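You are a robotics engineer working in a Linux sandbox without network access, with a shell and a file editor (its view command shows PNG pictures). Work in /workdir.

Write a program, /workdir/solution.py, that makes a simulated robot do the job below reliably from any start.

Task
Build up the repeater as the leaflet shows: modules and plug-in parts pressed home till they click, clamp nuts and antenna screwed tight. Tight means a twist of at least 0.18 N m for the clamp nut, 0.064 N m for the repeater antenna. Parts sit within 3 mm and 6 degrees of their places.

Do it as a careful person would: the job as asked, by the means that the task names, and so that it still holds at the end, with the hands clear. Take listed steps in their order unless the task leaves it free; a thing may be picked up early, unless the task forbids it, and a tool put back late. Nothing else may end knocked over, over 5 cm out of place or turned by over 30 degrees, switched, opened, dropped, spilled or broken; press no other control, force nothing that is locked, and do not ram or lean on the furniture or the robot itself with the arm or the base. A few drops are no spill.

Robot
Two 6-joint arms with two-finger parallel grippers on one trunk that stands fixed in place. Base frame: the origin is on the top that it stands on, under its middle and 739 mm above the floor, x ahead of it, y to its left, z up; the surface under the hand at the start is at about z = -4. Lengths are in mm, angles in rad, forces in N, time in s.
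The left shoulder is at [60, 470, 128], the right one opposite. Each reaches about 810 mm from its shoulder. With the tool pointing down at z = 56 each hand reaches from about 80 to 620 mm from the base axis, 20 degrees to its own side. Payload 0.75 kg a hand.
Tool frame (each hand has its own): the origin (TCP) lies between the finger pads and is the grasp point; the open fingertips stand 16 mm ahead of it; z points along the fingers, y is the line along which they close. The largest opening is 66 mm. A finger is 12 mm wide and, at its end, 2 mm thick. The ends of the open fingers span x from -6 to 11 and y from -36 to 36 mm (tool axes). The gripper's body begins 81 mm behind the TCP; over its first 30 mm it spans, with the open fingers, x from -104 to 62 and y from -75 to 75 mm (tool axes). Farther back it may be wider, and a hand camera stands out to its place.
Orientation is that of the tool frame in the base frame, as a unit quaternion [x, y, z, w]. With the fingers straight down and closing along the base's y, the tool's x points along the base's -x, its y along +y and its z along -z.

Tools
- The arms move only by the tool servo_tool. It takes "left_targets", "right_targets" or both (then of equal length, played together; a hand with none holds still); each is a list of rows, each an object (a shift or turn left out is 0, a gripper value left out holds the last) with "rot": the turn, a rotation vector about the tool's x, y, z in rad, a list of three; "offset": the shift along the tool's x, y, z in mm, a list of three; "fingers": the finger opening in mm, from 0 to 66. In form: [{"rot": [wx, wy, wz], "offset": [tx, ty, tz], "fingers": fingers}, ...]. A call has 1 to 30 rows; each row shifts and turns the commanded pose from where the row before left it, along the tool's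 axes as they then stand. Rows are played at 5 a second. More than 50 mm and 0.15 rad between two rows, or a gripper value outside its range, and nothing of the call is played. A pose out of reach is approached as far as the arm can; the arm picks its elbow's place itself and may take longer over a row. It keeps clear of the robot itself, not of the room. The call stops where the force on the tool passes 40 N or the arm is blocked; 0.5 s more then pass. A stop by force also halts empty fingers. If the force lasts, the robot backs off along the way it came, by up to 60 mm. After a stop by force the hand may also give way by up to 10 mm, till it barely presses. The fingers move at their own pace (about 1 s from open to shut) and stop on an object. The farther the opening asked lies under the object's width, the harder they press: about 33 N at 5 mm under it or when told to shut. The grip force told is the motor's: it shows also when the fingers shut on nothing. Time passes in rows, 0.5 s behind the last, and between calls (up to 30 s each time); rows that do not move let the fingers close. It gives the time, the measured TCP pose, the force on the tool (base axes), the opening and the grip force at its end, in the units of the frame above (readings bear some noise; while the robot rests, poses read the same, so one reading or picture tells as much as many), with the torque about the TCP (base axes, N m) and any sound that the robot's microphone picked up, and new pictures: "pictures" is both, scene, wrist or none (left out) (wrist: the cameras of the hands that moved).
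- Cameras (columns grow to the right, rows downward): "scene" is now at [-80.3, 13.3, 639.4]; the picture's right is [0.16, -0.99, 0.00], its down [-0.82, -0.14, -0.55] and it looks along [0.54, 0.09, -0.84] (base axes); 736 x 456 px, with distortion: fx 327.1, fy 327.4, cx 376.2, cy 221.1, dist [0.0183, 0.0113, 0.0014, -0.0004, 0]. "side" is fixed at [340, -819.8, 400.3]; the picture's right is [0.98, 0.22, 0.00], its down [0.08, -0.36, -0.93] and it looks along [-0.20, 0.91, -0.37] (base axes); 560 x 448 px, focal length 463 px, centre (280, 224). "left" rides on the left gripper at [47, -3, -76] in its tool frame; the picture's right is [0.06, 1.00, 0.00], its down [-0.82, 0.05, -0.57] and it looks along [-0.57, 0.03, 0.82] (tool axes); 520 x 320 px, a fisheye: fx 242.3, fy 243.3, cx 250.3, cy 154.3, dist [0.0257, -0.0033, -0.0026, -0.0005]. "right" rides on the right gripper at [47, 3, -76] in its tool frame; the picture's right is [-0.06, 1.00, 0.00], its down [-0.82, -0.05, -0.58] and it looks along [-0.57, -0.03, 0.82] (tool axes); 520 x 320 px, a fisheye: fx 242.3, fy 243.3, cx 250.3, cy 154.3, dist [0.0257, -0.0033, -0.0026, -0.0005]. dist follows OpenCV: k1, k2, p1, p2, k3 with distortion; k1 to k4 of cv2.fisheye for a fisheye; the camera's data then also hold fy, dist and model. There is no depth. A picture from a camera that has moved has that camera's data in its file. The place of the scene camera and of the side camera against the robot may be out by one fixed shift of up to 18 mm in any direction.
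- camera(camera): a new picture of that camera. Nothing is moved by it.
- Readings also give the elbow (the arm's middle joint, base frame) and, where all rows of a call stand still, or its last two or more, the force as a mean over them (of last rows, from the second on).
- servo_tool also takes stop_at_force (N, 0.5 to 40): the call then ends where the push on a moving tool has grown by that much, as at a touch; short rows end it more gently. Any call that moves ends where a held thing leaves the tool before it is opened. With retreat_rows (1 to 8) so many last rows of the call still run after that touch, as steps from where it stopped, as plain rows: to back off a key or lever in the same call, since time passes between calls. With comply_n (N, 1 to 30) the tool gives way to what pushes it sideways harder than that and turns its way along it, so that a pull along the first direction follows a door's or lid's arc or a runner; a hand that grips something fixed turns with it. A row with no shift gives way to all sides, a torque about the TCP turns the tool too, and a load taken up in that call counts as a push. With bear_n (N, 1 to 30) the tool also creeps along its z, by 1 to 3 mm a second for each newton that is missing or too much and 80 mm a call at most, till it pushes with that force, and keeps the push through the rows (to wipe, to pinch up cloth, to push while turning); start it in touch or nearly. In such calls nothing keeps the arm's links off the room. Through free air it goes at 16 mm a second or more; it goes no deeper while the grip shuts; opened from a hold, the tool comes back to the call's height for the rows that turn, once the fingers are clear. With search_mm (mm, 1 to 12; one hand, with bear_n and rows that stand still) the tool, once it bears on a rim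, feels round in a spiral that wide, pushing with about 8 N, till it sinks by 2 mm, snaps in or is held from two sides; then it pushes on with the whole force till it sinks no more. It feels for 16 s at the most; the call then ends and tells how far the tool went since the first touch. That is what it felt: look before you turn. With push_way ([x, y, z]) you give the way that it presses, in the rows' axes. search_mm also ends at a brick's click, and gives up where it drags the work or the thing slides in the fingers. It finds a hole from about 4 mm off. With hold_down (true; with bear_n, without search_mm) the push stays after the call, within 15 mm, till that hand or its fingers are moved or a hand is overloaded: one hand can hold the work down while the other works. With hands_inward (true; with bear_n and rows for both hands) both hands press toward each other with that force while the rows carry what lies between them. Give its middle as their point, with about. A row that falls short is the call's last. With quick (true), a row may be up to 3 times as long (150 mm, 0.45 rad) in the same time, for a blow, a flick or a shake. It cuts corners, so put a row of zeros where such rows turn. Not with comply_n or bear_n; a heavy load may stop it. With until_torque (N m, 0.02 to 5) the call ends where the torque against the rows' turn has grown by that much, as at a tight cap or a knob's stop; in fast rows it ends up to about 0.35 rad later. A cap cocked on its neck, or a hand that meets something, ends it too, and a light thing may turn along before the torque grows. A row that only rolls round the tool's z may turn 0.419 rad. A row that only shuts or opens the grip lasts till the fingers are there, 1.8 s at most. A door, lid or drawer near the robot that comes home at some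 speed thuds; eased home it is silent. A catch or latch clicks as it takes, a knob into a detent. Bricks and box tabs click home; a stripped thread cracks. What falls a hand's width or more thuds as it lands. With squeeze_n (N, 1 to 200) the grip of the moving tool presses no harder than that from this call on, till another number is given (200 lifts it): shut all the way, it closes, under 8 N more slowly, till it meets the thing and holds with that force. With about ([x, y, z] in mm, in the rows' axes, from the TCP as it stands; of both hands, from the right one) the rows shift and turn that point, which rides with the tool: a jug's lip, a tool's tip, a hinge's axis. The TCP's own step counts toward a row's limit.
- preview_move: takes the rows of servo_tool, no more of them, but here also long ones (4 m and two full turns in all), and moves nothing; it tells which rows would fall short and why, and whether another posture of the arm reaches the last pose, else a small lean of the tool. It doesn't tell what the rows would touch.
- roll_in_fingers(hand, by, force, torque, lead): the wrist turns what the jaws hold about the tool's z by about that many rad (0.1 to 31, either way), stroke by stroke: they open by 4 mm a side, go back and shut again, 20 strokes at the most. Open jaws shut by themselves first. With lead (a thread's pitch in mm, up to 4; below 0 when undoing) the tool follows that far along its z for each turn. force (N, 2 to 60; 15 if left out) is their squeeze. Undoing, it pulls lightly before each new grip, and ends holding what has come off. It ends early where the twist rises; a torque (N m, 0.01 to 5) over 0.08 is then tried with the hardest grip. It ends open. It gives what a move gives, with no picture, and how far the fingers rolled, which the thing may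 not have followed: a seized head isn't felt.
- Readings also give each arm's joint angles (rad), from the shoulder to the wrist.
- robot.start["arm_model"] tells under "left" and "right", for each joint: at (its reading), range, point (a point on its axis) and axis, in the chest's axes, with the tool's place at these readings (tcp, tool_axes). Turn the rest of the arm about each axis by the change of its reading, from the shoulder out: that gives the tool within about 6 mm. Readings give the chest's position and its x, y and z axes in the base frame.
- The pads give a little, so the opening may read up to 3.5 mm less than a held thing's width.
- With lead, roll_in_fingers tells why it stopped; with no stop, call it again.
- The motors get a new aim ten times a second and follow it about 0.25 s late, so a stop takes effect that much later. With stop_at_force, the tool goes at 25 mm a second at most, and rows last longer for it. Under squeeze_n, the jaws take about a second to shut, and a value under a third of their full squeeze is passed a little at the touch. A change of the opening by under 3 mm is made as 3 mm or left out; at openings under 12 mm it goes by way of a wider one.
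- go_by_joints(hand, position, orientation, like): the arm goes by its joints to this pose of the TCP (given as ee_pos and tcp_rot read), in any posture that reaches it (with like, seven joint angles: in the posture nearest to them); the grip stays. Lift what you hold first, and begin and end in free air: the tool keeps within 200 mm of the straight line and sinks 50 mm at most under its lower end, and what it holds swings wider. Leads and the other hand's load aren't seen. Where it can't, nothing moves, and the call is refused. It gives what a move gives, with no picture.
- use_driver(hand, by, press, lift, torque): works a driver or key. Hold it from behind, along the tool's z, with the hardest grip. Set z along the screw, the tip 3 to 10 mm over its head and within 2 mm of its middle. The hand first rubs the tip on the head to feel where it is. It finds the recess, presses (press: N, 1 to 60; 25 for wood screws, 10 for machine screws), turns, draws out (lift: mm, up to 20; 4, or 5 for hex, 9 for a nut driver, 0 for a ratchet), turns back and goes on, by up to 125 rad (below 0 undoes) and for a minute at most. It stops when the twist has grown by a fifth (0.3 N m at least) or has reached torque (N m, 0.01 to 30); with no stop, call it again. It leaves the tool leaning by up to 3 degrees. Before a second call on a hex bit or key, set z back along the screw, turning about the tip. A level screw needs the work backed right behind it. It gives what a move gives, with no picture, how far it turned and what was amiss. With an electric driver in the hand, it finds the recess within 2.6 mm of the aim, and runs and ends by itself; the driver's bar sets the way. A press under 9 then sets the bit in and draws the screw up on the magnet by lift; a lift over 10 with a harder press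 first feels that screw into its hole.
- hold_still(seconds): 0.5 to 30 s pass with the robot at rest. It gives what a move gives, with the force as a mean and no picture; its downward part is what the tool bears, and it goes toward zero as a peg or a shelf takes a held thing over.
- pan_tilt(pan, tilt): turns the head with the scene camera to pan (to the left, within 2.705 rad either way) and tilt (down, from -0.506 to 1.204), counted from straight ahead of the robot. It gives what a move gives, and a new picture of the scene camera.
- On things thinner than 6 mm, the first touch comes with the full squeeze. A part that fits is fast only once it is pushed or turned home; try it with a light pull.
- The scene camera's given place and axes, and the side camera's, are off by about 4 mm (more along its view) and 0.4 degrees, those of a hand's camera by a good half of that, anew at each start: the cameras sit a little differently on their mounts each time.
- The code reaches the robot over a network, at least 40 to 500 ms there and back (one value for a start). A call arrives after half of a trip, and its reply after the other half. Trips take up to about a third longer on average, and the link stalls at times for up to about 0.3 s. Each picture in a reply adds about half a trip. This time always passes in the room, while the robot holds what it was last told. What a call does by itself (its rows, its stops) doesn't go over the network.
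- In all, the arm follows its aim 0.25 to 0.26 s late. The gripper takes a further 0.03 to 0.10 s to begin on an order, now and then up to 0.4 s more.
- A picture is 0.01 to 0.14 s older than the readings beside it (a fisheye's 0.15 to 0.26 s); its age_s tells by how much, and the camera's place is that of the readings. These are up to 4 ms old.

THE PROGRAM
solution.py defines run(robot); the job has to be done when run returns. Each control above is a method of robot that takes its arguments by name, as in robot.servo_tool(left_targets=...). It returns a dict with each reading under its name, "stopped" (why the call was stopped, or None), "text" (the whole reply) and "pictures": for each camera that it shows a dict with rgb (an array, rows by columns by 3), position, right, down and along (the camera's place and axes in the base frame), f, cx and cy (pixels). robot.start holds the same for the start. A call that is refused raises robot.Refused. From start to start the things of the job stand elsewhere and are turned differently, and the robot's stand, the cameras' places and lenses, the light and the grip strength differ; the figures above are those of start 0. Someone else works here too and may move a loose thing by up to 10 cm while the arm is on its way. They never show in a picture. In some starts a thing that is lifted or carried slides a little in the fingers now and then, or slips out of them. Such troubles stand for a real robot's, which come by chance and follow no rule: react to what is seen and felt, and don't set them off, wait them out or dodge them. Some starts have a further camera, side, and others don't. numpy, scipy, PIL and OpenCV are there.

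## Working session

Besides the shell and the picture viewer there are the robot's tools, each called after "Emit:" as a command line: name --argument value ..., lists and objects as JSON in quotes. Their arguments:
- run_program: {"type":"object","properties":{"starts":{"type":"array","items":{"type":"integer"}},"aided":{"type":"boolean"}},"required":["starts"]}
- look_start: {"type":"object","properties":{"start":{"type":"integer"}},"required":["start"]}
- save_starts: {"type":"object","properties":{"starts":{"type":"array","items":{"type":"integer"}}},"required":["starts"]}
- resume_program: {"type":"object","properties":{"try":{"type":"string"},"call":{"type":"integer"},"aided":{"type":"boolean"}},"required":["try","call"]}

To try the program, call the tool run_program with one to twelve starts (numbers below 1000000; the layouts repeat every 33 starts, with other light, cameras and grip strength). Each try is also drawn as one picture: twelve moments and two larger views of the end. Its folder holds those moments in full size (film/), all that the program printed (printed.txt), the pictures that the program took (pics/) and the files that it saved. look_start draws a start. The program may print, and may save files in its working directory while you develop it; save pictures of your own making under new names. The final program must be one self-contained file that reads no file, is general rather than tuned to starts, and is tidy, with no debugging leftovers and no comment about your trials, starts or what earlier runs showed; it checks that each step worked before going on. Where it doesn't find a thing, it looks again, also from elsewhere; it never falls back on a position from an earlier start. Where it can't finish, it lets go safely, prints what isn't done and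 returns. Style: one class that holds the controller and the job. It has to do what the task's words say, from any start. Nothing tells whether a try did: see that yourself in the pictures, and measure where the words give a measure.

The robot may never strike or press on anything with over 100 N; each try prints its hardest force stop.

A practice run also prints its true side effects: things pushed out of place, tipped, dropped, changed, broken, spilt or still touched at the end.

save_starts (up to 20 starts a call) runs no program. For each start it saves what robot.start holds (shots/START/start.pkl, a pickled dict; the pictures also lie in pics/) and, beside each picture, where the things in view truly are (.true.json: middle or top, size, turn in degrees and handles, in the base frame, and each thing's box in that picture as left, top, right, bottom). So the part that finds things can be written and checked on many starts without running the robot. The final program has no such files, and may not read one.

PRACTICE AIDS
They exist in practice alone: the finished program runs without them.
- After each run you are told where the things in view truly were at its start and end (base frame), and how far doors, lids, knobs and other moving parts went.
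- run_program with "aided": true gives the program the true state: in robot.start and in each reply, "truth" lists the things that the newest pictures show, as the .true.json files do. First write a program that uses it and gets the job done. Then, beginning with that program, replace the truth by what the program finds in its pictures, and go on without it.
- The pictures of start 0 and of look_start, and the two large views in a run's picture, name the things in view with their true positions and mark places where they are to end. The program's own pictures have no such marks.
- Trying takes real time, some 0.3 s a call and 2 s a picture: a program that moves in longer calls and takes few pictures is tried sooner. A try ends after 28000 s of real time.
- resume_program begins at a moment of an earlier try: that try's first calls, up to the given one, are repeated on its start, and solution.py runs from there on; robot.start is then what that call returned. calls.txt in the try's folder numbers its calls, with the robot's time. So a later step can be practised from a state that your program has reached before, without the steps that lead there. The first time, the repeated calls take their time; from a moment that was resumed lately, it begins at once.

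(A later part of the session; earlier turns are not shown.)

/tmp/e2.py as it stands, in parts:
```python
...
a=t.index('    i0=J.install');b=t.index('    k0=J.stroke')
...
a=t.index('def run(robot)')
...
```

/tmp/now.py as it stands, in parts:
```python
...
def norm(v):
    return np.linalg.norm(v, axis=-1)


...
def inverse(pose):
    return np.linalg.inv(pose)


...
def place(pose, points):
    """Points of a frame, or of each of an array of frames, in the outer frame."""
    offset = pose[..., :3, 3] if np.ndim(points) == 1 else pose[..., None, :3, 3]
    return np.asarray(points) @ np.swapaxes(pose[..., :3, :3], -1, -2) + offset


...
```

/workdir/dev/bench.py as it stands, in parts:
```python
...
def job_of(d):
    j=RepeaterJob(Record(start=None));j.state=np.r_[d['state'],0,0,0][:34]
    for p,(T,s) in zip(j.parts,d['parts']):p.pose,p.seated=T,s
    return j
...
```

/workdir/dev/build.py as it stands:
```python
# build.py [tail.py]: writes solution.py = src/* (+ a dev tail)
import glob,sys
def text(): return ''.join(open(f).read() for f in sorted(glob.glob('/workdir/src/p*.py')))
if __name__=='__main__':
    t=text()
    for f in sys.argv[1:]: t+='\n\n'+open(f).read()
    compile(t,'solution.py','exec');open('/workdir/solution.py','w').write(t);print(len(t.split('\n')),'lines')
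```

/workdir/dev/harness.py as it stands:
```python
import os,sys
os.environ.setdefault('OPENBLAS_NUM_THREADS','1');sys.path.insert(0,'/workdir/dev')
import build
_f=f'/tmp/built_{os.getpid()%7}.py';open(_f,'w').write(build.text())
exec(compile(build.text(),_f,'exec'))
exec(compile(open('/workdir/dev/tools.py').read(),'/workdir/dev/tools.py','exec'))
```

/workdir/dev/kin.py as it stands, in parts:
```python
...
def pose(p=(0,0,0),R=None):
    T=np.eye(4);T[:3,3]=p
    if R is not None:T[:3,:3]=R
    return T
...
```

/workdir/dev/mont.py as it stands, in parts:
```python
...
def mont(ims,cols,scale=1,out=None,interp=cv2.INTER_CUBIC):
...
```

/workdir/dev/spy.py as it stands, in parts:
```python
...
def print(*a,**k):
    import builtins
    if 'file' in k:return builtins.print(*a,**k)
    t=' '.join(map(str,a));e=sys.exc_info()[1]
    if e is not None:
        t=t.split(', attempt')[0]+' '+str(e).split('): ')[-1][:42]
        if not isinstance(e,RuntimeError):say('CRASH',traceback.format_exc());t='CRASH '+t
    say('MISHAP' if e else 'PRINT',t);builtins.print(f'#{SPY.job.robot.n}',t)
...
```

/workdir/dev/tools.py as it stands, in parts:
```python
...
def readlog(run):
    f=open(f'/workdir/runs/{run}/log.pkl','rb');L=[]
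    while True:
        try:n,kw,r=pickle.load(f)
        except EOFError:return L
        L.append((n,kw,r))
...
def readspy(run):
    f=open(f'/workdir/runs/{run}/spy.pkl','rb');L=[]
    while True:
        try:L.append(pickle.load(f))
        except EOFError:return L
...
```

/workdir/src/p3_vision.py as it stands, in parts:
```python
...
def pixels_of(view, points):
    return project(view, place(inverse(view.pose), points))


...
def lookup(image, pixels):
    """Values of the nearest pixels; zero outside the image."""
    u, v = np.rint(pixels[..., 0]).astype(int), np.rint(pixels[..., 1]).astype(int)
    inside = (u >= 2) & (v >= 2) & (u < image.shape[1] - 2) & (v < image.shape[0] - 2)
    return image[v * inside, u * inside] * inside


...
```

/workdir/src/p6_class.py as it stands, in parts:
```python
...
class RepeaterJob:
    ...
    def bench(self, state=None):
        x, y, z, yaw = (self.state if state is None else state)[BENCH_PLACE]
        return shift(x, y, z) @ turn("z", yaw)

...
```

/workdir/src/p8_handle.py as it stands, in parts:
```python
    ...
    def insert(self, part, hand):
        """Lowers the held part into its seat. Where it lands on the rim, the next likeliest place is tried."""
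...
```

View /workdir/runs/029_start255/film.png

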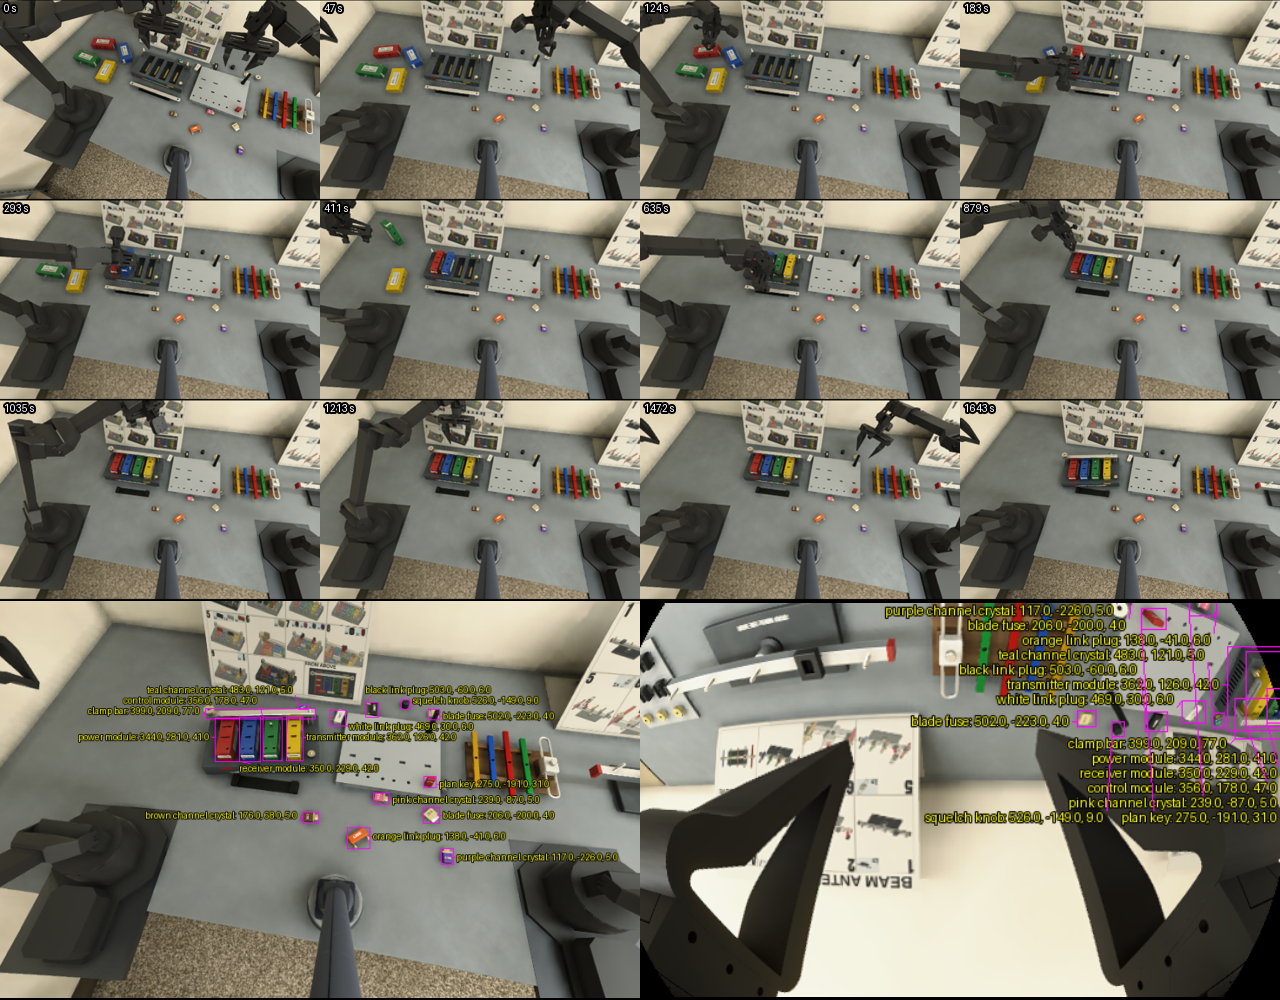

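```bash
cd /workdir && cat src/p5b_find.py; grep -h "right clamp nut\|left clamp nut" runs/029_start255/dbg.txt | head -12 | cut -c1-200; cat dev/t51.py dev/t52.py
```

```text
RESTING, LEANING = np.array([3, 3, 0.9, 0.01, 0.01, 0.08]), np.array([3, 3, 5, 0.2, 0.2, 0.1])
GRID = 4.0


def glance(view, shape, pose, reach, hiders=(), plane=(EX, EY)):
    """Slides a model in a plane by up to the reach; gives the best agreement with the picture, and its pose."""
    line = outline(sight_of(view, shape, pose, hiders=hiders))
    if len(line.pixels) < 8:
        return 0.0, pose
    pitch = 2.0 / np.median(norm(line.flow[:, 0, :3]))
    steps = np.arange(-int(reach / pitch), int(reach / pitch) + 1) * pitch
    slides = np.stack(np.meshgrid(steps, steps), -1).reshape(-1, 2) @ plane
    skip = 1 + len(line.pixels) // 90
    scores = agreement(view, line, np.tensordot(slides @ view.pose[:3, :3], line.flow[::skip, :, :3], (1, 2)), skip)
    return scores.max() / (line.weights.sum() + 3) * line.unhidden ** 0.5, shift(*slides[scores.argmax()]) @ pose


def markings(views, part, pose, hiders):
    """How well the painted and the bare spots bear out a module's front and its top, each from -1 to 1."""
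    points, normals = place(pose, part.spots[:, :3]), part.spots[:, 3:6] @ pose[:3, :3].T
    votes, counts, bare, axes = 0, 1, chroma((100, 96, 88)), abs(part.spots[:, 4:6])
    for view in views:
        pixels, eye = pixels_of(view, points), view.pose[:3, 3]
        seen = (dot(unit(eye - points), normals) > 0.25) & lookup(view.clear, pixels) & unhidden(eye, points, hiders)
        strength = ((chroma(sample(view.rgb, pixels[None])[0]) - bare) / (chroma(PAINTS[part.paint]) - bare)).real
        votes += seen * np.clip((strength - 0.23) / 0.14, -1, 1) * part.spots[:, 6] @ axes
        counts += seen @ axes
    return votes / counts


def plainness(views, part, pose):
    """How well the ends of a nut or knob bear out a pose, from -1 to 1: the top is plain, the underside is not."""
    nutlike, votes = part.kind == "nut", [0.0]
    radii, levels, limit = (np.arange(4.8, 10.6, 0.4), (4, 14), 0.05) if nutlike else (np.arange(-6, 7, 3), (0, 17), 0.65)
    spokes = np.outer(np.exp(np.arange(32) * np.pi / 16 * 1j), radii)
    for view in views:
        facing = unit(place(inverse(pose), view.pose[:3, 3]) - part.middle)[2]
        points = place(pose, np.dstack([spokes.real, spokes.imag, np.full(spokes.shape, levels[int(facing > 0)])]))
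        level = np.log(sample(view.rgb, pixels_of(view, points)).reshape(8, 4, -1, 3).mean((1, 3)) + 8)
        ripple = np.median((level[:, 4:] + level[:, :-4] - 2 * level[:, 2:-2]).max(1))
        if abs(facing) > 0.55:
            votes.append(np.sign(facing) * np.clip(2 - 2 * ripple / limit, -1, 0.3 if nutlike and abs(facing) > 0.95 else 0.8))
    return max(votes, key=abs)


def credit(view, part, pose, hiders):
    """How far a fit is to be believed: less where the paint doesn't keep to its outline or much is hidden."""
    line = outline(sight_of(view, part.model, pose, hiders=hiders))
    own = np.isin(line.paints, [PAINT_NAMES.index(part.paint), PAINT_NAMES.index("any")])
    if not own.any():
        return 0.55 * line.unhidden
    inset = np.clip(2.5 * norm(line.flow[own, :1, :3]), 1.5, 4) * line.normals[own]
    found = chroma(sample(view.rgb, line.pixels[own] + np.array([-inset, inset])))
    if PAINTS[part.paint] is None:
        return min(1, 0.3 + np.mean(abs(found[0]) < 0.085)) * line.unhidden ** 0.6
    ratio = found / chroma(PAINTS[part.paint])
    within, beyond = np.mean((abs(np.angle(ratio)) < 0.2) & (abs(ratio) > [[0.35], [0.6]]) & (abs(ratio) < 1.45), 1)
    return min(1, 0.3 + 1.4 * within) * min(1, 1.1 - beyond) * line.unhidden ** 0.2


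def refit(views, part, pose, spread, hiders=(), tries=2):
    """The part's pose near a guess; the spread is that of shifts of its middle and of turns about it."""
    middle, back = pose @ shift(*part.middle), shift(*-part.middle)

    def sights_at(x):
        errors = shift(*np.r_[x[6:], 0, 0, 0].reshape(-1, 3).T)
        return [sight_of(view, part.model, nudged(middle, x) @ back, error @ view.pose, hiders)
                for view, error in zip(views, errors)]

    root = np.eye(3 + 3 * len(views))
    root[:6, :6] = np.diag(spread) if np.ndim(spread) == 1 else spread
    result = fit(sights_at, root, tries)
    result.pose = nudged(middle, result.x) @ back
    return result


def best_of(views, part, poses, reach, spread, hiders=(), plane=(EX, EY), unlikely=lambda pose: 0):
    """Fits from the few poses that look likeliest at a glance at the last view."""
    guesses = sorted((glance(views[-1], part.model, pose, reach, hiders, plane) for pose in poses),
                     key=lambda guess: unlikely(guess[1]) - guess[0])
    return [refit(views, part, pose, spread, hiders, 0) for _, pose in guesses[:3 + len(poses) // 15]]


def unsound(part, pose, supports):
    """Whether the part can't rest so: sunk in the bench, on its pins on the table, or with nothing near under it."""
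    skin, middle = place(pose, part.balls[:, :3]), place(pose, part.middle)
    under, lowest = np.r_[middle + (skin - middle) * 0.9, [middle]], skin[:, 2].min()
    borne = lowest - on_top(under, supports)[:, 2] < 6 + BAR_REST * (part.kind == "bar")
    low, high = part.model.boxes[0]
    core = balls_at(pose, np.array(list(itertools.product(*zip(low + 3.5, high - 3.5), [0]))))
    on_pins = part.kind in FLAT_PLUGS and pose[2, 2] > 0.8
    sunk = any((shape is TABLE and lowest < frame[2, 3] + (9 if on_pins else -3))
               or ((shape is CHASSIS or shape is TRAY) and clearance(core, [(shape, frame)]) < -1) for shape, frame in supports)
    return sunk or not (borne[-1] or (borne[:-1] & borne[-2::-1]).any())


def on_end(part, pose):
    return abs(pose[2, part.size.argmax()]) > 0.8


def propped(part, pose):
    """Poses in which the part leans on something with one of its four sides."""
    pivot = shift(*part.middle)
    poses = np.array([pose @ pivot @ turn("xyz"[axis], angle) @ inverse(pivot)
                      for axis in np.argsort(abs(pose[2, :3]))[:2] for angle in (-0.55, 0.55)])
    levels = place(np.r_[[pose], poses], part.balls[:, :3])[..., 2].min(1)
    return shift(z=0.8 * (levels[0] - levels[1:])) @ poses


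def recognise(views, part, feet, reach, hiders=(), guesses=()):
    """The likeliest way for the part to rest near one of some points on its supports, or near a guess.

    The result's belief tells how well the pictures bear it out, and sure whether they tell its ends apart.
    """
    flips, poses = {"module": "xyz", "nut": "x", "knob": "x"}.get(part.kind, ""), []
    step = np.clip(0.045 * norm(views[-1].pose[:3, 3] - feet[0]) / part.size.max(), 0.05, 0.3)
    for foot, rest in itertools.product(feet, part.rests[::1 + (part.kind in ("module", "knob"))] + part.stands):
        turns = max(len(part.twins) if abs(rest[2, 2]) > 0.9 else 1, 2 if flips else 1)
        poses += list(shift(*foot) @ turn("z", np.arange(0, 6.28 / turns, step)) @ rest)

    def unlikely(pose):
        return 0.15 * (part.holder is None and max(pose[2, :3] @ rest[2, :3] for rest in part.rests) < 0.7)

    def merit(result):
        result.belief = result.share * max(credit(view, part, result.pose, hiders) for view in views)
        result.belief *= 0.5 if unsound(part, result.pose, hiders) else 1
        return result.belief * result.sought.sum() / (result.sought.sum() + 4) - unlikely(result.pose)

    def ends(result):
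        if part.kind == "module":
            return markings(views, part, result.pose, hiders)
        return np.full(2, plainness(views, part, result.pose))

    best = max(best_of(views, part, poses, reach, RESTING, hiders, unlikely=unlikely), key=merit)
    best = max(best, *(refit(views, part, pose, RESTING, hiders) for pose in (*guesses, best.pose)), key=merit)
    if 0.4 * (not guesses) < best.belief < 0.8:
        poses = [*guesses, best.pose, *(propped(part, best.pose) if guesses else ())]
        leaning = max((refit(views, part, pose, LEANING, hiders, 3) for pose in poses), key=merit)
        best = leaning if leaning.belief > best.belief + 0.12 else best
    if flips:
        pivot = shift(z=min(part.middle[2], 30))
        results = [best] + [refit(views, part, best.pose @ pivot @ turn(axis, np.pi) @ inverse(pivot), RESTING, hiders, 1)
                            for axis in flips]
        best = max(results, key=lambda result: merit(result) + 0.15 * ends(result).sum())
    best.sure = ((not flips or ends(best).min() > 0.45)
                 and (len(views) > 1 or not (unlikely(best.pose) or on_end(part, best.pose))))
    return best


def on_top(points, supports):
    """The points, raised or lowered to the highest of the (model, pose) supports at each."""
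    level = np.full(points.shape[:-1], -np.inf)
    for shape, pose in supports:
        own, flat = place(inverse(pose), points), np.argsort(abs(pose[2, :3]))[:2]
        for box in shape.boxes:
            over = ((own[..., flat] > box[0, flat]) & (own[..., flat] < box[1, flat])).all(-1)
            level[over] = np.maximum(level[over], place(pose, box)[:, 2].max())
    return np.concatenate([points[..., :2], level[..., None]], -1)


def lies_on(upper, lower):
    """Whether one part lies higher than another and reaches over it."""
    def overlaps(part, other):
        core = place(part.pose, part.middle + 0.75 * (part.balls[:, :3] - part.middle))
        return np.isfinite(on_top(core, [(other.model, other.pose)])[:, 2]).any()

    return (place(upper.pose, upper.middle)[2] > place(lower.pose, lower.middle)[2] + 2
            and (overlaps(upper, lower) or overlaps(lower, upper)))


def drape(view, ground, hiders):
    """The view's colours on a grid of points, and how much each of them counts."""
    points = place(inverse(view.pose), ground)
    pixels = project(view, points)
    seen = lookup(view.clear, pixels) & (points[..., 2] > 0)
    seen[seen] = unhidden(view.pose[:3, 3], ground[seen], hiders)
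    steepness = (view.pose[2, 3] - ground[..., 2]) / norm(points)
    return sample(view.rgb, pixels), np.float32(seen * np.maximum(steepness - 0.3, 0) * (300 / norm(points)) ** 2)


def paint_map(drapes, ground, paint):
    """How much each point of the grid stands out in the paint from its surroundings at the same height."""
    total, tiers = 0, np.rint(ground[..., 2] - ground[..., 2].min())
    gain = np.where((tiers == TRAY_AT[2]) & (paint == "light"), 4, 1)
    plain = PAINTS[paint] is None or paint in ("beige", "brown")
    for colours, weights in drapes:
        level = np.float32(likeness(colours, paint))
        for tier, limit in itertools.product(np.unique(tiers), (np.inf, 1, 0.5) if plain else ()):
            some = np.float32((tiers == tier) & (weights > 0) & (abs(level) < limit))
            level -= (tiers == tier) * cv2.blur(level * some, (31, 31)) / (cv2.blur(some, (31, 31)) + 1e-4)
        greyness = np.clip(1.8 - 14 * abs(chroma(colours)), 0, 1) if PAINTS[paint] is None else 1
        total += weights * greyness * np.clip(gain * level, 0, 1.5)
    return total / (sum(weights for _, weights in drapes) + 0.01)


def blobs(image, part, count):
    """The cells of a paint map in which the part's footprint stands out most; thin, longer streaks don't count."""
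    width, length = np.sort(part.size)[1:] / 2 / GRID
    x, y = np.mgrid[(slice(-int(length) - 4, int(length) + 5),) * 2]
    yaws = np.arange(0, np.pi, min(0.2, 0.6 * width / length))[:, None, None]
    along, across = abs(x * np.cos(yaws) + y * np.sin(yaws)), abs(y * np.cos(yaws) - x * np.sin(yaws))
    if part.kind != "module":
        image = image - np.max([cv2.morphologyEx(image, cv2.MORPH_OPEN, np.uint8(line))
                                for line in (along < length + 3.5) & (across < 0.5)], 0)
    score = np.zeros_like(image)
    for out in np.maximum(along - length, across - width):
        inner, ring = out < 0, (out > 1) & (out < 4)
        score = np.maximum(score, cv2.filter2D(image, -1, inner / inner.sum() - 0.8 * ring / ring.sum()))
    peaks = np.argwhere((score == ndimage.maximum_filter(score, int(width + length) + 1)) & (score > 0.06))
    return peaks[np.argsort(-score[tuple(peaks.T)])[:count]]


def find_grip(view, part, tool, grips, expected):
    """How a part sits in the fingers, and whether it has left the grips that it had so far."""
    def merit(result):
        return result.found.sum() / (result.sought.sum() + 8)

    spread = np.kron(np.eye(2), tool[:3, :3]) * [1.5, 0.6, 1.5, 0.012, 0.02, 0.012]
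    stays, grip = max(((refit([view], part, tool @ grip, spread), grip) for grip in grips),
                      key=lambda pair: merit(pair[0]) - 0.004 * pair[0].strain ** 2)
    if stays.share > expected - 0.08 and stays.strain < 2.5:
        return stays, False
    x, z, angle = (a.ravel() for a in np.meshgrid(range(-18, 19, 6), range(-12, 25, 6), np.arange(-24, 25, 8) * DEG))
    pivot = tool @ shift(*PAD)
    poses = pivot @ shift(x, 0, z) @ turn("y", angle) @ shift(*-PAD) @ grip
    poses = poses[(abs(place(inverse(poses), pivot[:3, 3]) - part.middle) < part.size / 2 + 7).all(1)]

    def unlikely(pose):
        step = step_of(inverse(pivot) @ pose @ inverse(grip) @ shift(*PAD))
        return (0.015 if part.kind == "bar" else 0.004) * norm(step[:3]) + (1.2 if part.kind == "knob" else 0.4) * norm(step[3:])

    loose = spread * [2, 1, 2, 1, 2.5, 1]
    slid = best_of([view], part, poses, 3.5, loose, plane=tool[:3, :3:2].T, unlikely=unlikely)
    best = max(stays, *slid, key=lambda result: merit(result) - unlikely(result.pose) + 0.03 * (result is stays))
    if part.kind in FLAT_PLUGS:
        reverse = refit([view], part, best.pose @ shift(z=part.top) @ turn("y", np.pi), loose)
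        best = reverse if merit(reverse) > merit(best) + 0.15 else best
    return best, True


def plumbed(view, part, pose, known):
    """The pose, moved along the line of sight to where the part is if it has at most slid down from a known pose."""
    middle = place(pose, part.middle)
    sight, step = unit(middle - view.pose[:3, 3]), place(known, part.middle) - middle
    weighed = sight * (1, 1, 2 if norm(np.cross(sight, step)) < 2.2 else 0.03)
    return shift(*sight * (weighed @ step) / (weighed @ sight)) @ pose
#21 89  found left clamp nut [455. 159.   7.] .94*
#21 89  found right clamp nut [-298.  -94.   13.] .32 .23 .57* .38 .20 .00 .14 .30 .46 .25 .32 .34 .21 .18 .53 .57 .14 .09 .07 .02 .22 .16 .13 .30 .12 .39 .16 .25 .20 .23
#146 475  inspect right clamp nut left 0.45 False [-278.  -90.   44.] [-0.  -0.8 -0.6] [0.45]
#148 484  inspect right clamp nut left 0.27 False [-265. -103.   37.] [ 0. -0.  1.] [0.27, 0.26]
#152 510  inspect right clamp nut left 0.58 False [-275.  -88.   42.] [-0.5 -0.7 -0.4] [0.58]
#154 519  inspect right clamp nut left 0.48 False [-263. -100.   38.] [-0.3 -0.1  1. ] [0.48, 0.0]
#156 530  inspect right clamp nut left 0.33 False [-263. -101.   38.] [-0.3 -0.1  1. ] [0.42, 0.0, 0.23]
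#211 679 BEGIN left clamp nut
#214 696  inspect left clamp nut right 0.97 False [456. 159.   8.] [-0. -0.  1.] [0.97]
#215 700  inspect left clamp nut right 0.96 True [456. 160.   9.] [0. 0. 1.] [0.97, 0.93]
#215 700 PLAN left clamp nut right w25 c4.0 g0.0 -0>0 [ 140. -260.    7.]
#227 732 PLAN left clamp nut left w25 c0.2 g0.0 -22>-22 seat
# t51.py RUN name a b : replay logged searches for one part, others as in the first one
from bench import *
import harness
c0=recognise;tried=[]
def rec(views,part,*a):
    r=c0(views,part,*a);tried.append(r);return r
harness.recognise=rec
run,name,a,b=sys.argv[1:5];TR=truths(run);d0=None;seen=set()
for tag,n,d in readspy(run):
    if tag=='search' and int(a)<=n<=int(b) and any(name in x for x in d['name']) and n not in seen:
        seen.add(n);d0=d0 or d;j=job_of(d0);j.state=d['state'];j.pads=job_at(run,n).pads;p=named(j,name);p.pose=None;tried.clear();t=time.time();j.search([p],[fat(v) for v in d['views']])
        c=np.array(true_at(TR,n,p.name,99)[-1]['centre'])
        print(n,f'{time.time()-t:.0f}s',' '.join(f'{r.belief*100:.0f}'+'*'*(r.pose is p.pose)+(f'@{norm(place(r.pose,p.middle)-c):.0f}' if norm(place(r.pose,p.middle)-c)<60 else '') for r in tried),flush=True)
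# t52.py RUN name n0 n : search picture: views with tried fits + paint map
from bench import *
import harness
c0=recognise;b0=blobs;tried=[];maps=[]
def rec(views,part,feet,*a):
    r=c0(views,part,feet,*a);r.view=views[0];tried.append(r);print(f'{r.belief:.2f} {r.share:.2f}',place(inverse(j.bench()),np.array(feet)).round().astype(int).tolist());return r
def bl(im,*a):maps.append(im);return b0(im,*a)
harness.recognise=rec;harness.blobs=bl
run,name,a,b=sys.argv[1:5];E=[e for e in readspy(run) if e[0]=='search']
j=job_of([d for _,n,d in E if n==int(a)][0]);d=[d for _,n,d in E if n==int(b)][0];j.state=d['state'];p=named(j,name);p.pose=None;V=[fat(v) for v in d['views']];j.search([p],V)
ims=[draw([sight_of(v,p.model,r.pose) for r in tried[:5] if r.view is v] or [sight_of(v,CHASSIS,j.chassis())],1) for v in V if len(V)<5 or any(r.view is v for r in tried[:5])]
mont([cv2.resize(i,(520,320)) for i in ims+[np.uint8(np.clip(maps[0][::-1],0,1)*255)]],3,1,'/workdir/v/a.png')
```

```bash
cd /workdir/dev && cat bench.py | head -40; python t52.py 029_start255 'right clamp nut' 21 21
```

```text
from harness import *
import re,glob
def job_of(d):
    j=RepeaterJob(Record(start=None));j.state=np.r_[d['state'],0,0,0][:34]
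    for p,(T,s) in zip(j.parts,d['parts']):p.pose,p.seated=T,s
    return j
def truths(run):
    f=f'/tmp/tr_{run}.pkl'
    if not os.path.exists(f):pickle.dump([r.get('truth') for _,_,r in readlog(run) if 'refused' not in r],open(f,'wb'))
    return pickle.load(open(f,'rb'))
def true_at(TR,n,name,back=1):
    w=name.split();out={}
    for T in TR[max(n+1-back,0):n+1]:
        for t in T or []:
            if w[-1] in t['name'] and (w[0] in t['name'] or w[-1]=='fuse'):out[tuple(t['centre'])]=t
    return list(out.values())
def runs(pat):return sorted(os.path.basename(f) for p in pat.split(',') for f in glob.glob(f'/workdir/runs/{p}*'))
def job_at(run,n=None):
    ns=sorted(int(os.path.basename(f)[:-4]) for f in glob.glob(f'/workdir/runs/{run}/snap/*'));n=ns[-1] if n is None else max(k for k in ns if k<=n)
    j=RepeaterJob(Record(start=[r for _,_,r in readlog(run) if 'refused' not in r][n]));restore(j,f'{run}/snap/{n}.pkl');return j
def named(j,name):return [p for p in j.parts if name in p.name][0]
0.36 0.36 [[160, 104, 0]]
0.52 0.52 [[160, 104, 0]]
0.94 0.94 [[456, 160, 0]]
```

View /workdir/v/a.png

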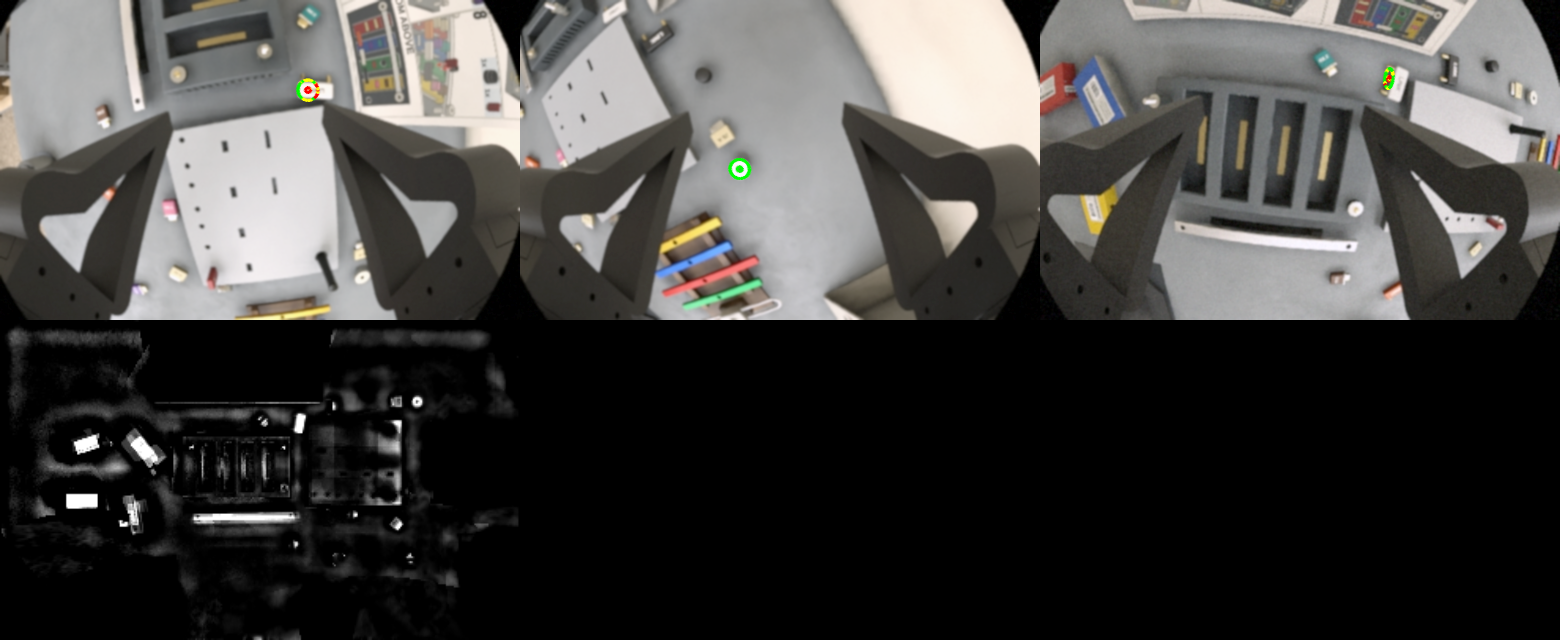

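```bash
cd /workdir && ls runs/029_start255/film | tail -5; ls runs/029_start255/pics | head -30; python - <<'EOF'
import cv2,glob,numpy as np
fs=sorted(glob.glob('/workdir/runs/029_start255/pics/*.png'))[:9]
ims=[cv2.resize(cv2.imread(f),(620,384)) for f in fs]
cv2.imwrite('/workdir/v/a.png',np.vstack([np.hstack(ims[i:i+3]) for i in (0,3,6)]))
print(fs)
EOF
```

```text
07_879s.png
08_1035s.png
09_1213s.png
10_1472s.png
11_1643s.png
000_left.json
000_left.png
000_right.json
000_right.png
000_scene.json
000_scene.png
000_side.json
000_side.png
008_scene.json
008_scene.png
010_right.json
010_right.png
012_right.json
012_right.png
013_right.json
013_right.png
015_right.json
015_right.png
016_right.json
016_right.png
021_left.json
021_left.png
024_left.json
024_left.png
026_left.json
026_left.png
027_left.json
027_left.png
029_left.json
029_left.png
['/workdir/runs/029_start255/pics/000_left.png', '/workdir/runs/029_start255/pics/000_right.png', '/workdir/runs/029_start255/pics/000_scene.png', '/workdir/runs/029_start255/pics/000_side.png', '/workdir/runs/029_start255/pics/008_scene.png', '/workdir/runs/029_start255/pics/010_right.png', '/workdir/runs/029_start255/pics/012_right.png', '/workdir/runs/029_start255/pics/013_right.png', '/workdir/runs/029_start255/pics/015_right.png']
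```

View /workdir/v/a.png

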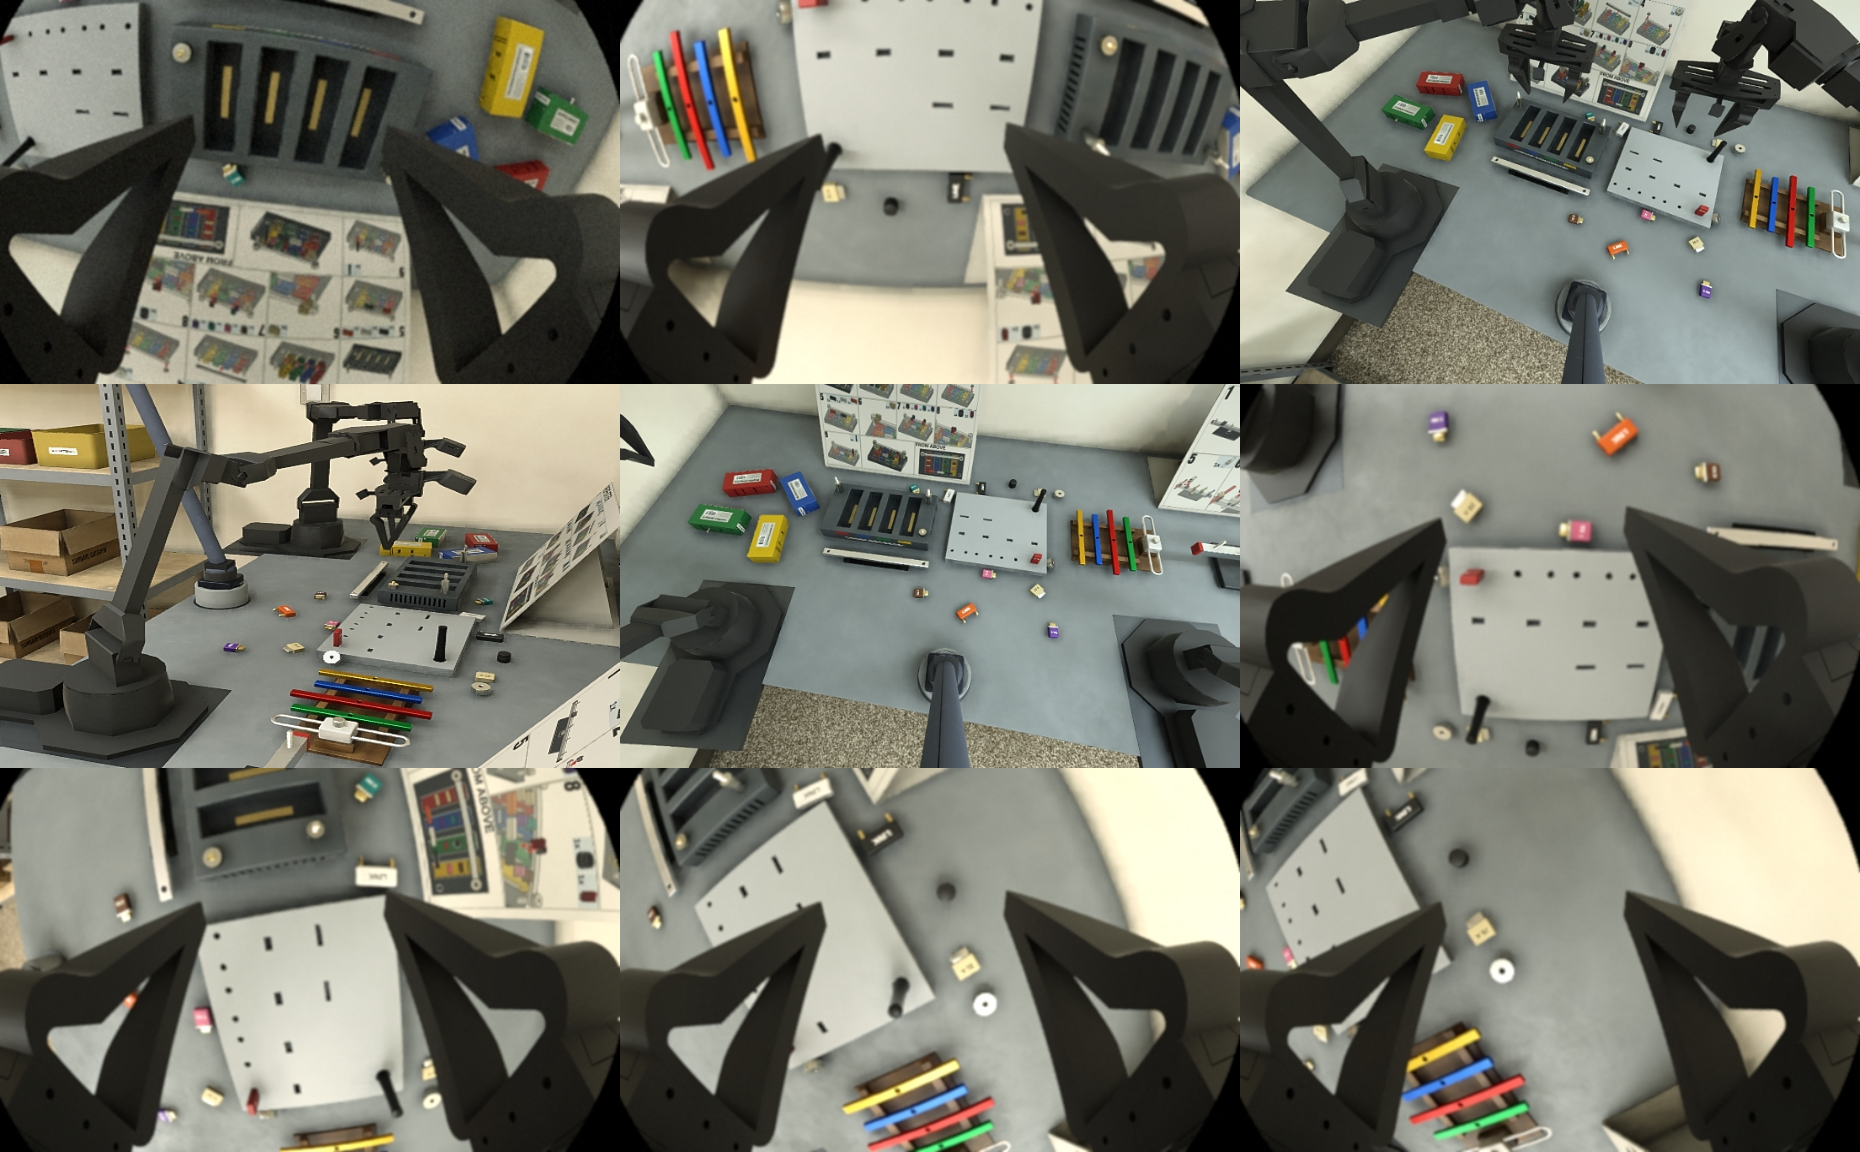

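```bash
cd /workdir && cat dev/cr.py; cat dev/harness.py | head -50; python - <<'EOF'
import sys;sys.path.insert(0,'/workdir/dev')
import os;os.chdir('/workdir/dev')
from bench import *
L=[r for _,_,r in readlog('029_start255') if 'refused' not in r]
import cv2,glob
fs=sorted(glob.glob('/workdir/runs/029_start255/pics/*.png'))
print([os.path.basename(f) for f in fs if 320<int(os.path.basename(f)[:3])<400])
EOF
```

```text
# cr.py cols size mm RUN:regex:from:to[:tags] : crops round the fitted part in logged views ("+" after mm draws the fit)
from bench import *
ims=[];size=int(sys.argv[2]);dr=sys.argv[3].endswith('+');mm=float(sys.argv[3].rstrip('+'))
for a in sys.argv[4:]:
    run,pat,lo,hi,*tags=a.split(':');run=runs('*'+run)[-1] if '_' not in run else run
    for tag,n,d in readspy(run):
        if tag!='search' and int(lo)<=n<=int(hi) and re.search(pat,d['name']) and (not tags or tag in tags[0]):
            j=job_of(d);p=named(j,d['name']);v=fat(d['view']);c=place(d['out'],p.middle);h=mm/2*242/norm(v.pose[:3,3]-c);sc=size/2/h
            px=pixels_of(v,c[None])[0];M=np.array([[sc,0,size/2-sc*px[0]],[0,sc,size/2-sc*px[1]]])
            im=cv2.warpAffine(v.rgb,M,(size,size),flags=cv2.INTER_CUBIC);im=(255*(np.clip(im[...,::-1],0,255)/255)**.65).astype(np.uint8).copy()
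            if dr:
                l=outline(sight_of(v,p.model,d['out'],hiders=() if tag=='grip' else j.hiders(p)))
                if len(l.pixels):
                    g,cl=find_edges(v,l,np.full(len(l.pixels),2.5))
                    for q,gg,cc in zip(l.pixels@M[:,:2].T+M[:,2],g,cl):cv2.circle(im,(int(q[0]*4),int(q[1]*4)),4,(0,255,0) if cc>.5 and abs(gg)<1.2 else (0,255,255) if cc>.5 else (0,0,255),-1,cv2.LINE_AA,2)
            t=f'{run[9:]}#{n} {tag}';cv2.putText(im,t,(2,10),0,.38,(0,0,0),2);cv2.putText(im,t,(2,10),0,.38,(0,255,255),1);ims.append(im)
mont(ims,int(sys.argv[1]),1,'/workdir/v/a.png');print(len(ims))
import os,sys
os.environ.setdefault('OPENBLAS_NUM_THREADS','1');sys.path.insert(0,'/workdir/dev')
import build
_f=f'/tmp/built_{os.getpid()%7}.py';open(_f,'w').write(build.text())
exec(compile(build.text(),_f,'exec'))
exec(compile(open('/workdir/dev/tools.py').read(),'/workdir/dev/tools.py','exec'))
['360_left.png', '361_left.png', '362_left.png', '363_left.png', '364_left.png', '365_left.png', '368_scene.png', '370_right.png', '371_right.png', '373_right.png', '374_right.png', '375_right.png', '379_left.png', '380_left.png', '383_left.png', '385_left.png', '386_left.png', '388_right.png', '390_left.png', '392_left.png', '393_left.png', '395_left.png', '396_left.png', '399_scene.png']
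```

```bash
cd /workdir/dev && cat > t60.py <<'EOF'
# t60.py RUN x y z mm a b: crops round a bench point in all logged views (search + others)
from bench import *
run=sys.argv[1];P=np.array(sys.argv[2:5],float);mm=float(sys.argv[5]);a,b=map(int,sys.argv[6:8]);ims=[];seen=set();size=170
for tag,n,d in readspy(run):
    if not a<=n<=b:continue
    j=job_of(d);c=place(j.bench(),P)
    for v in d['views'] if tag=='search' else [d['view']]:
        k=v.pose[:3,3].round(0).tobytes()
        if k in seen:continue
        seen.add(k);v=fat(v);px=pixels_of(v,c[None])
        if not lookup(v.clear,px)[0] or norm(v.pose[:3,3]-c)>450:continue
        px=px[0];h=mm/2*242/norm(v.pose[:3,3]-c);sc=size/2/h;M=np.array([[sc,0,size/2-sc*px[0]],[0,sc,size/2-sc*px[1]]])
        im=np.clip(cv2.warpAffine(v.rgb,M,(size,size),flags=cv2.INTER_CUBIC),0,255)[...,::-1].astype(np.uint8).copy()
        t=f'#{n} '+str((place(inverse(j.bench()),v.pose[:3,3])-P).round().astype(int));cv2.putText(im,t,(2,10),0,.38,(0,0,0),2);cv2.putText(im,t,(2,10),0,.38,(0,255,255),1);ims.append(im)
mont(ims[:40],8,1,'/workdir/v/a.png');print(len(ims))
EOF
python t60.py 029_start255 427 -85 12 110 0 500
```

```text
Traceback (most recent call last):
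  File "/workdir/dev/t60.py", line 8, in <module>
    k=v.pose[:3,3].round(0).tobytes()
      ^^^^^^
AttributeError: 'dict' object has no attribute 'pose'
```

View /workdir/v/a.png

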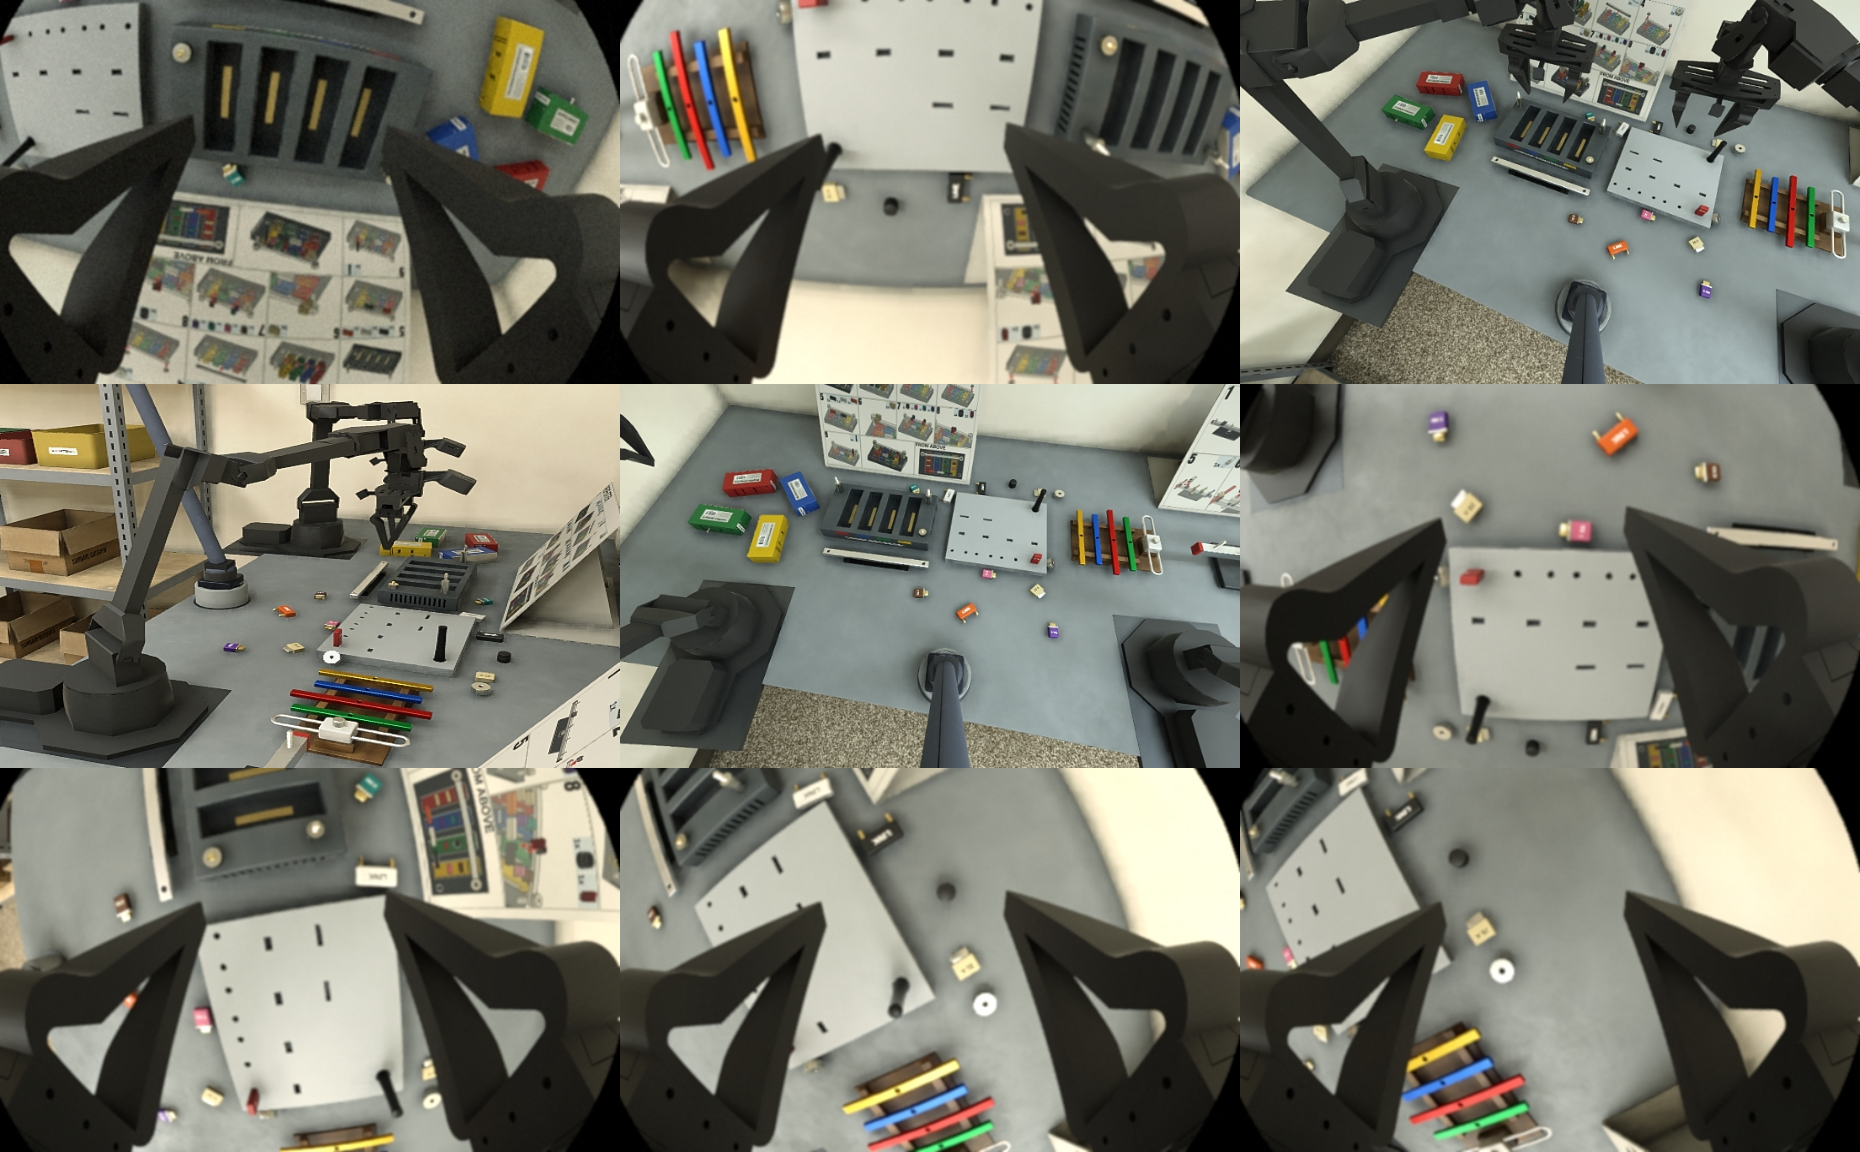

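```bash
cd /workdir/dev && sed -i 's/k=v.pose/v=fat(v);k=v.pose/; s/seen.add(k);v=fat(v);/seen.add(k);/' t60.py && python t60.py 029_start255 427 -85 12 110 0 500
```

```text
18
```

View /workdir/v/a.png

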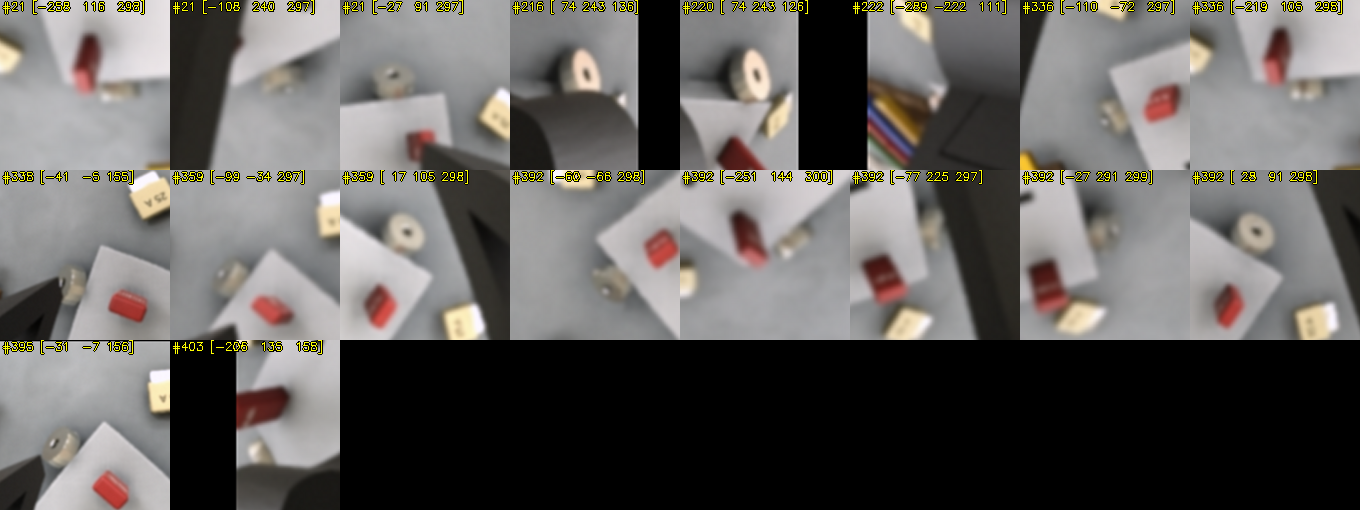

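```bash
cd /workdir && cat src/p3_vision.py | sed -n 1,367p | grep -v '^$' | awk '/^PAINTS/,/^def make_view/' | head -50; grep -n "^def " src/p3_vision.py | tr '\n' ' '
```

```text
PAINTS = {
    "red": (128, 42, 36), "blue": (45, 67, 124), "green": (42, 87, 47), "yellow": (176, 142, 33),
    "orange": (174, 80, 36), "purple": (79, 49, 112), "teal": (42, 113, 112), "pink": (185, 93, 120),
    "brown": (76, 50, 37), "beige": (182, 164, 123), "gold": (176, 150, 102),
    "light": None, "dark": None, "any": None,
}
PAINT_NAMES = list(PAINTS)
def make_view(picture):
13:def make_view(picture): 25:def balanced(view): 36:def project(view, points): 55:def pixels_of(view, points): 59:def rays_of(view, pixels): 67:def on_level(view, pixels, height): 72:def lookup(image, pixels): 79:def sample(image, pixels): 83:def chroma(rgb): 89:def likeness(rgb, paint): 99:def strokes(start, end, front, back, paint, radius=0.0, spacing=2.5): 109:def model(*pieces): 121:def weighted(piece, weight): 127:def mark(corners, paint): 135:def oblong(middle, width, height, paint, across=EX, up=EY): 140:def disc(middle, diameter, paint, up=EY): 146:def solid(low, high): 150:def block(width, depth, foot, top, paint, rounding=0.0, x=0.0, y=0.0): 162:def rod(diameters, levels, paint, x=0.0, y=0.0): 176:def hidden(eye, points, boxes, margin, inside): 187:def unhidden(eye, points, hiders): 202:def outline(sight): 228:def find_edges(view, line, reach): 254:def edge_field(view, paint): 263:def agreement(view, line, shifts, skip): 275:def rough_guesses(sights, lines, flows, count): 299:def sight_of(view, shape, pose, camera=None, hiders=()): 304:def fit(sights_at, spread, tries=3): 353:def plan_of(view, frame, xs, ys): 361:def cover(view, hulls, margin): 
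```

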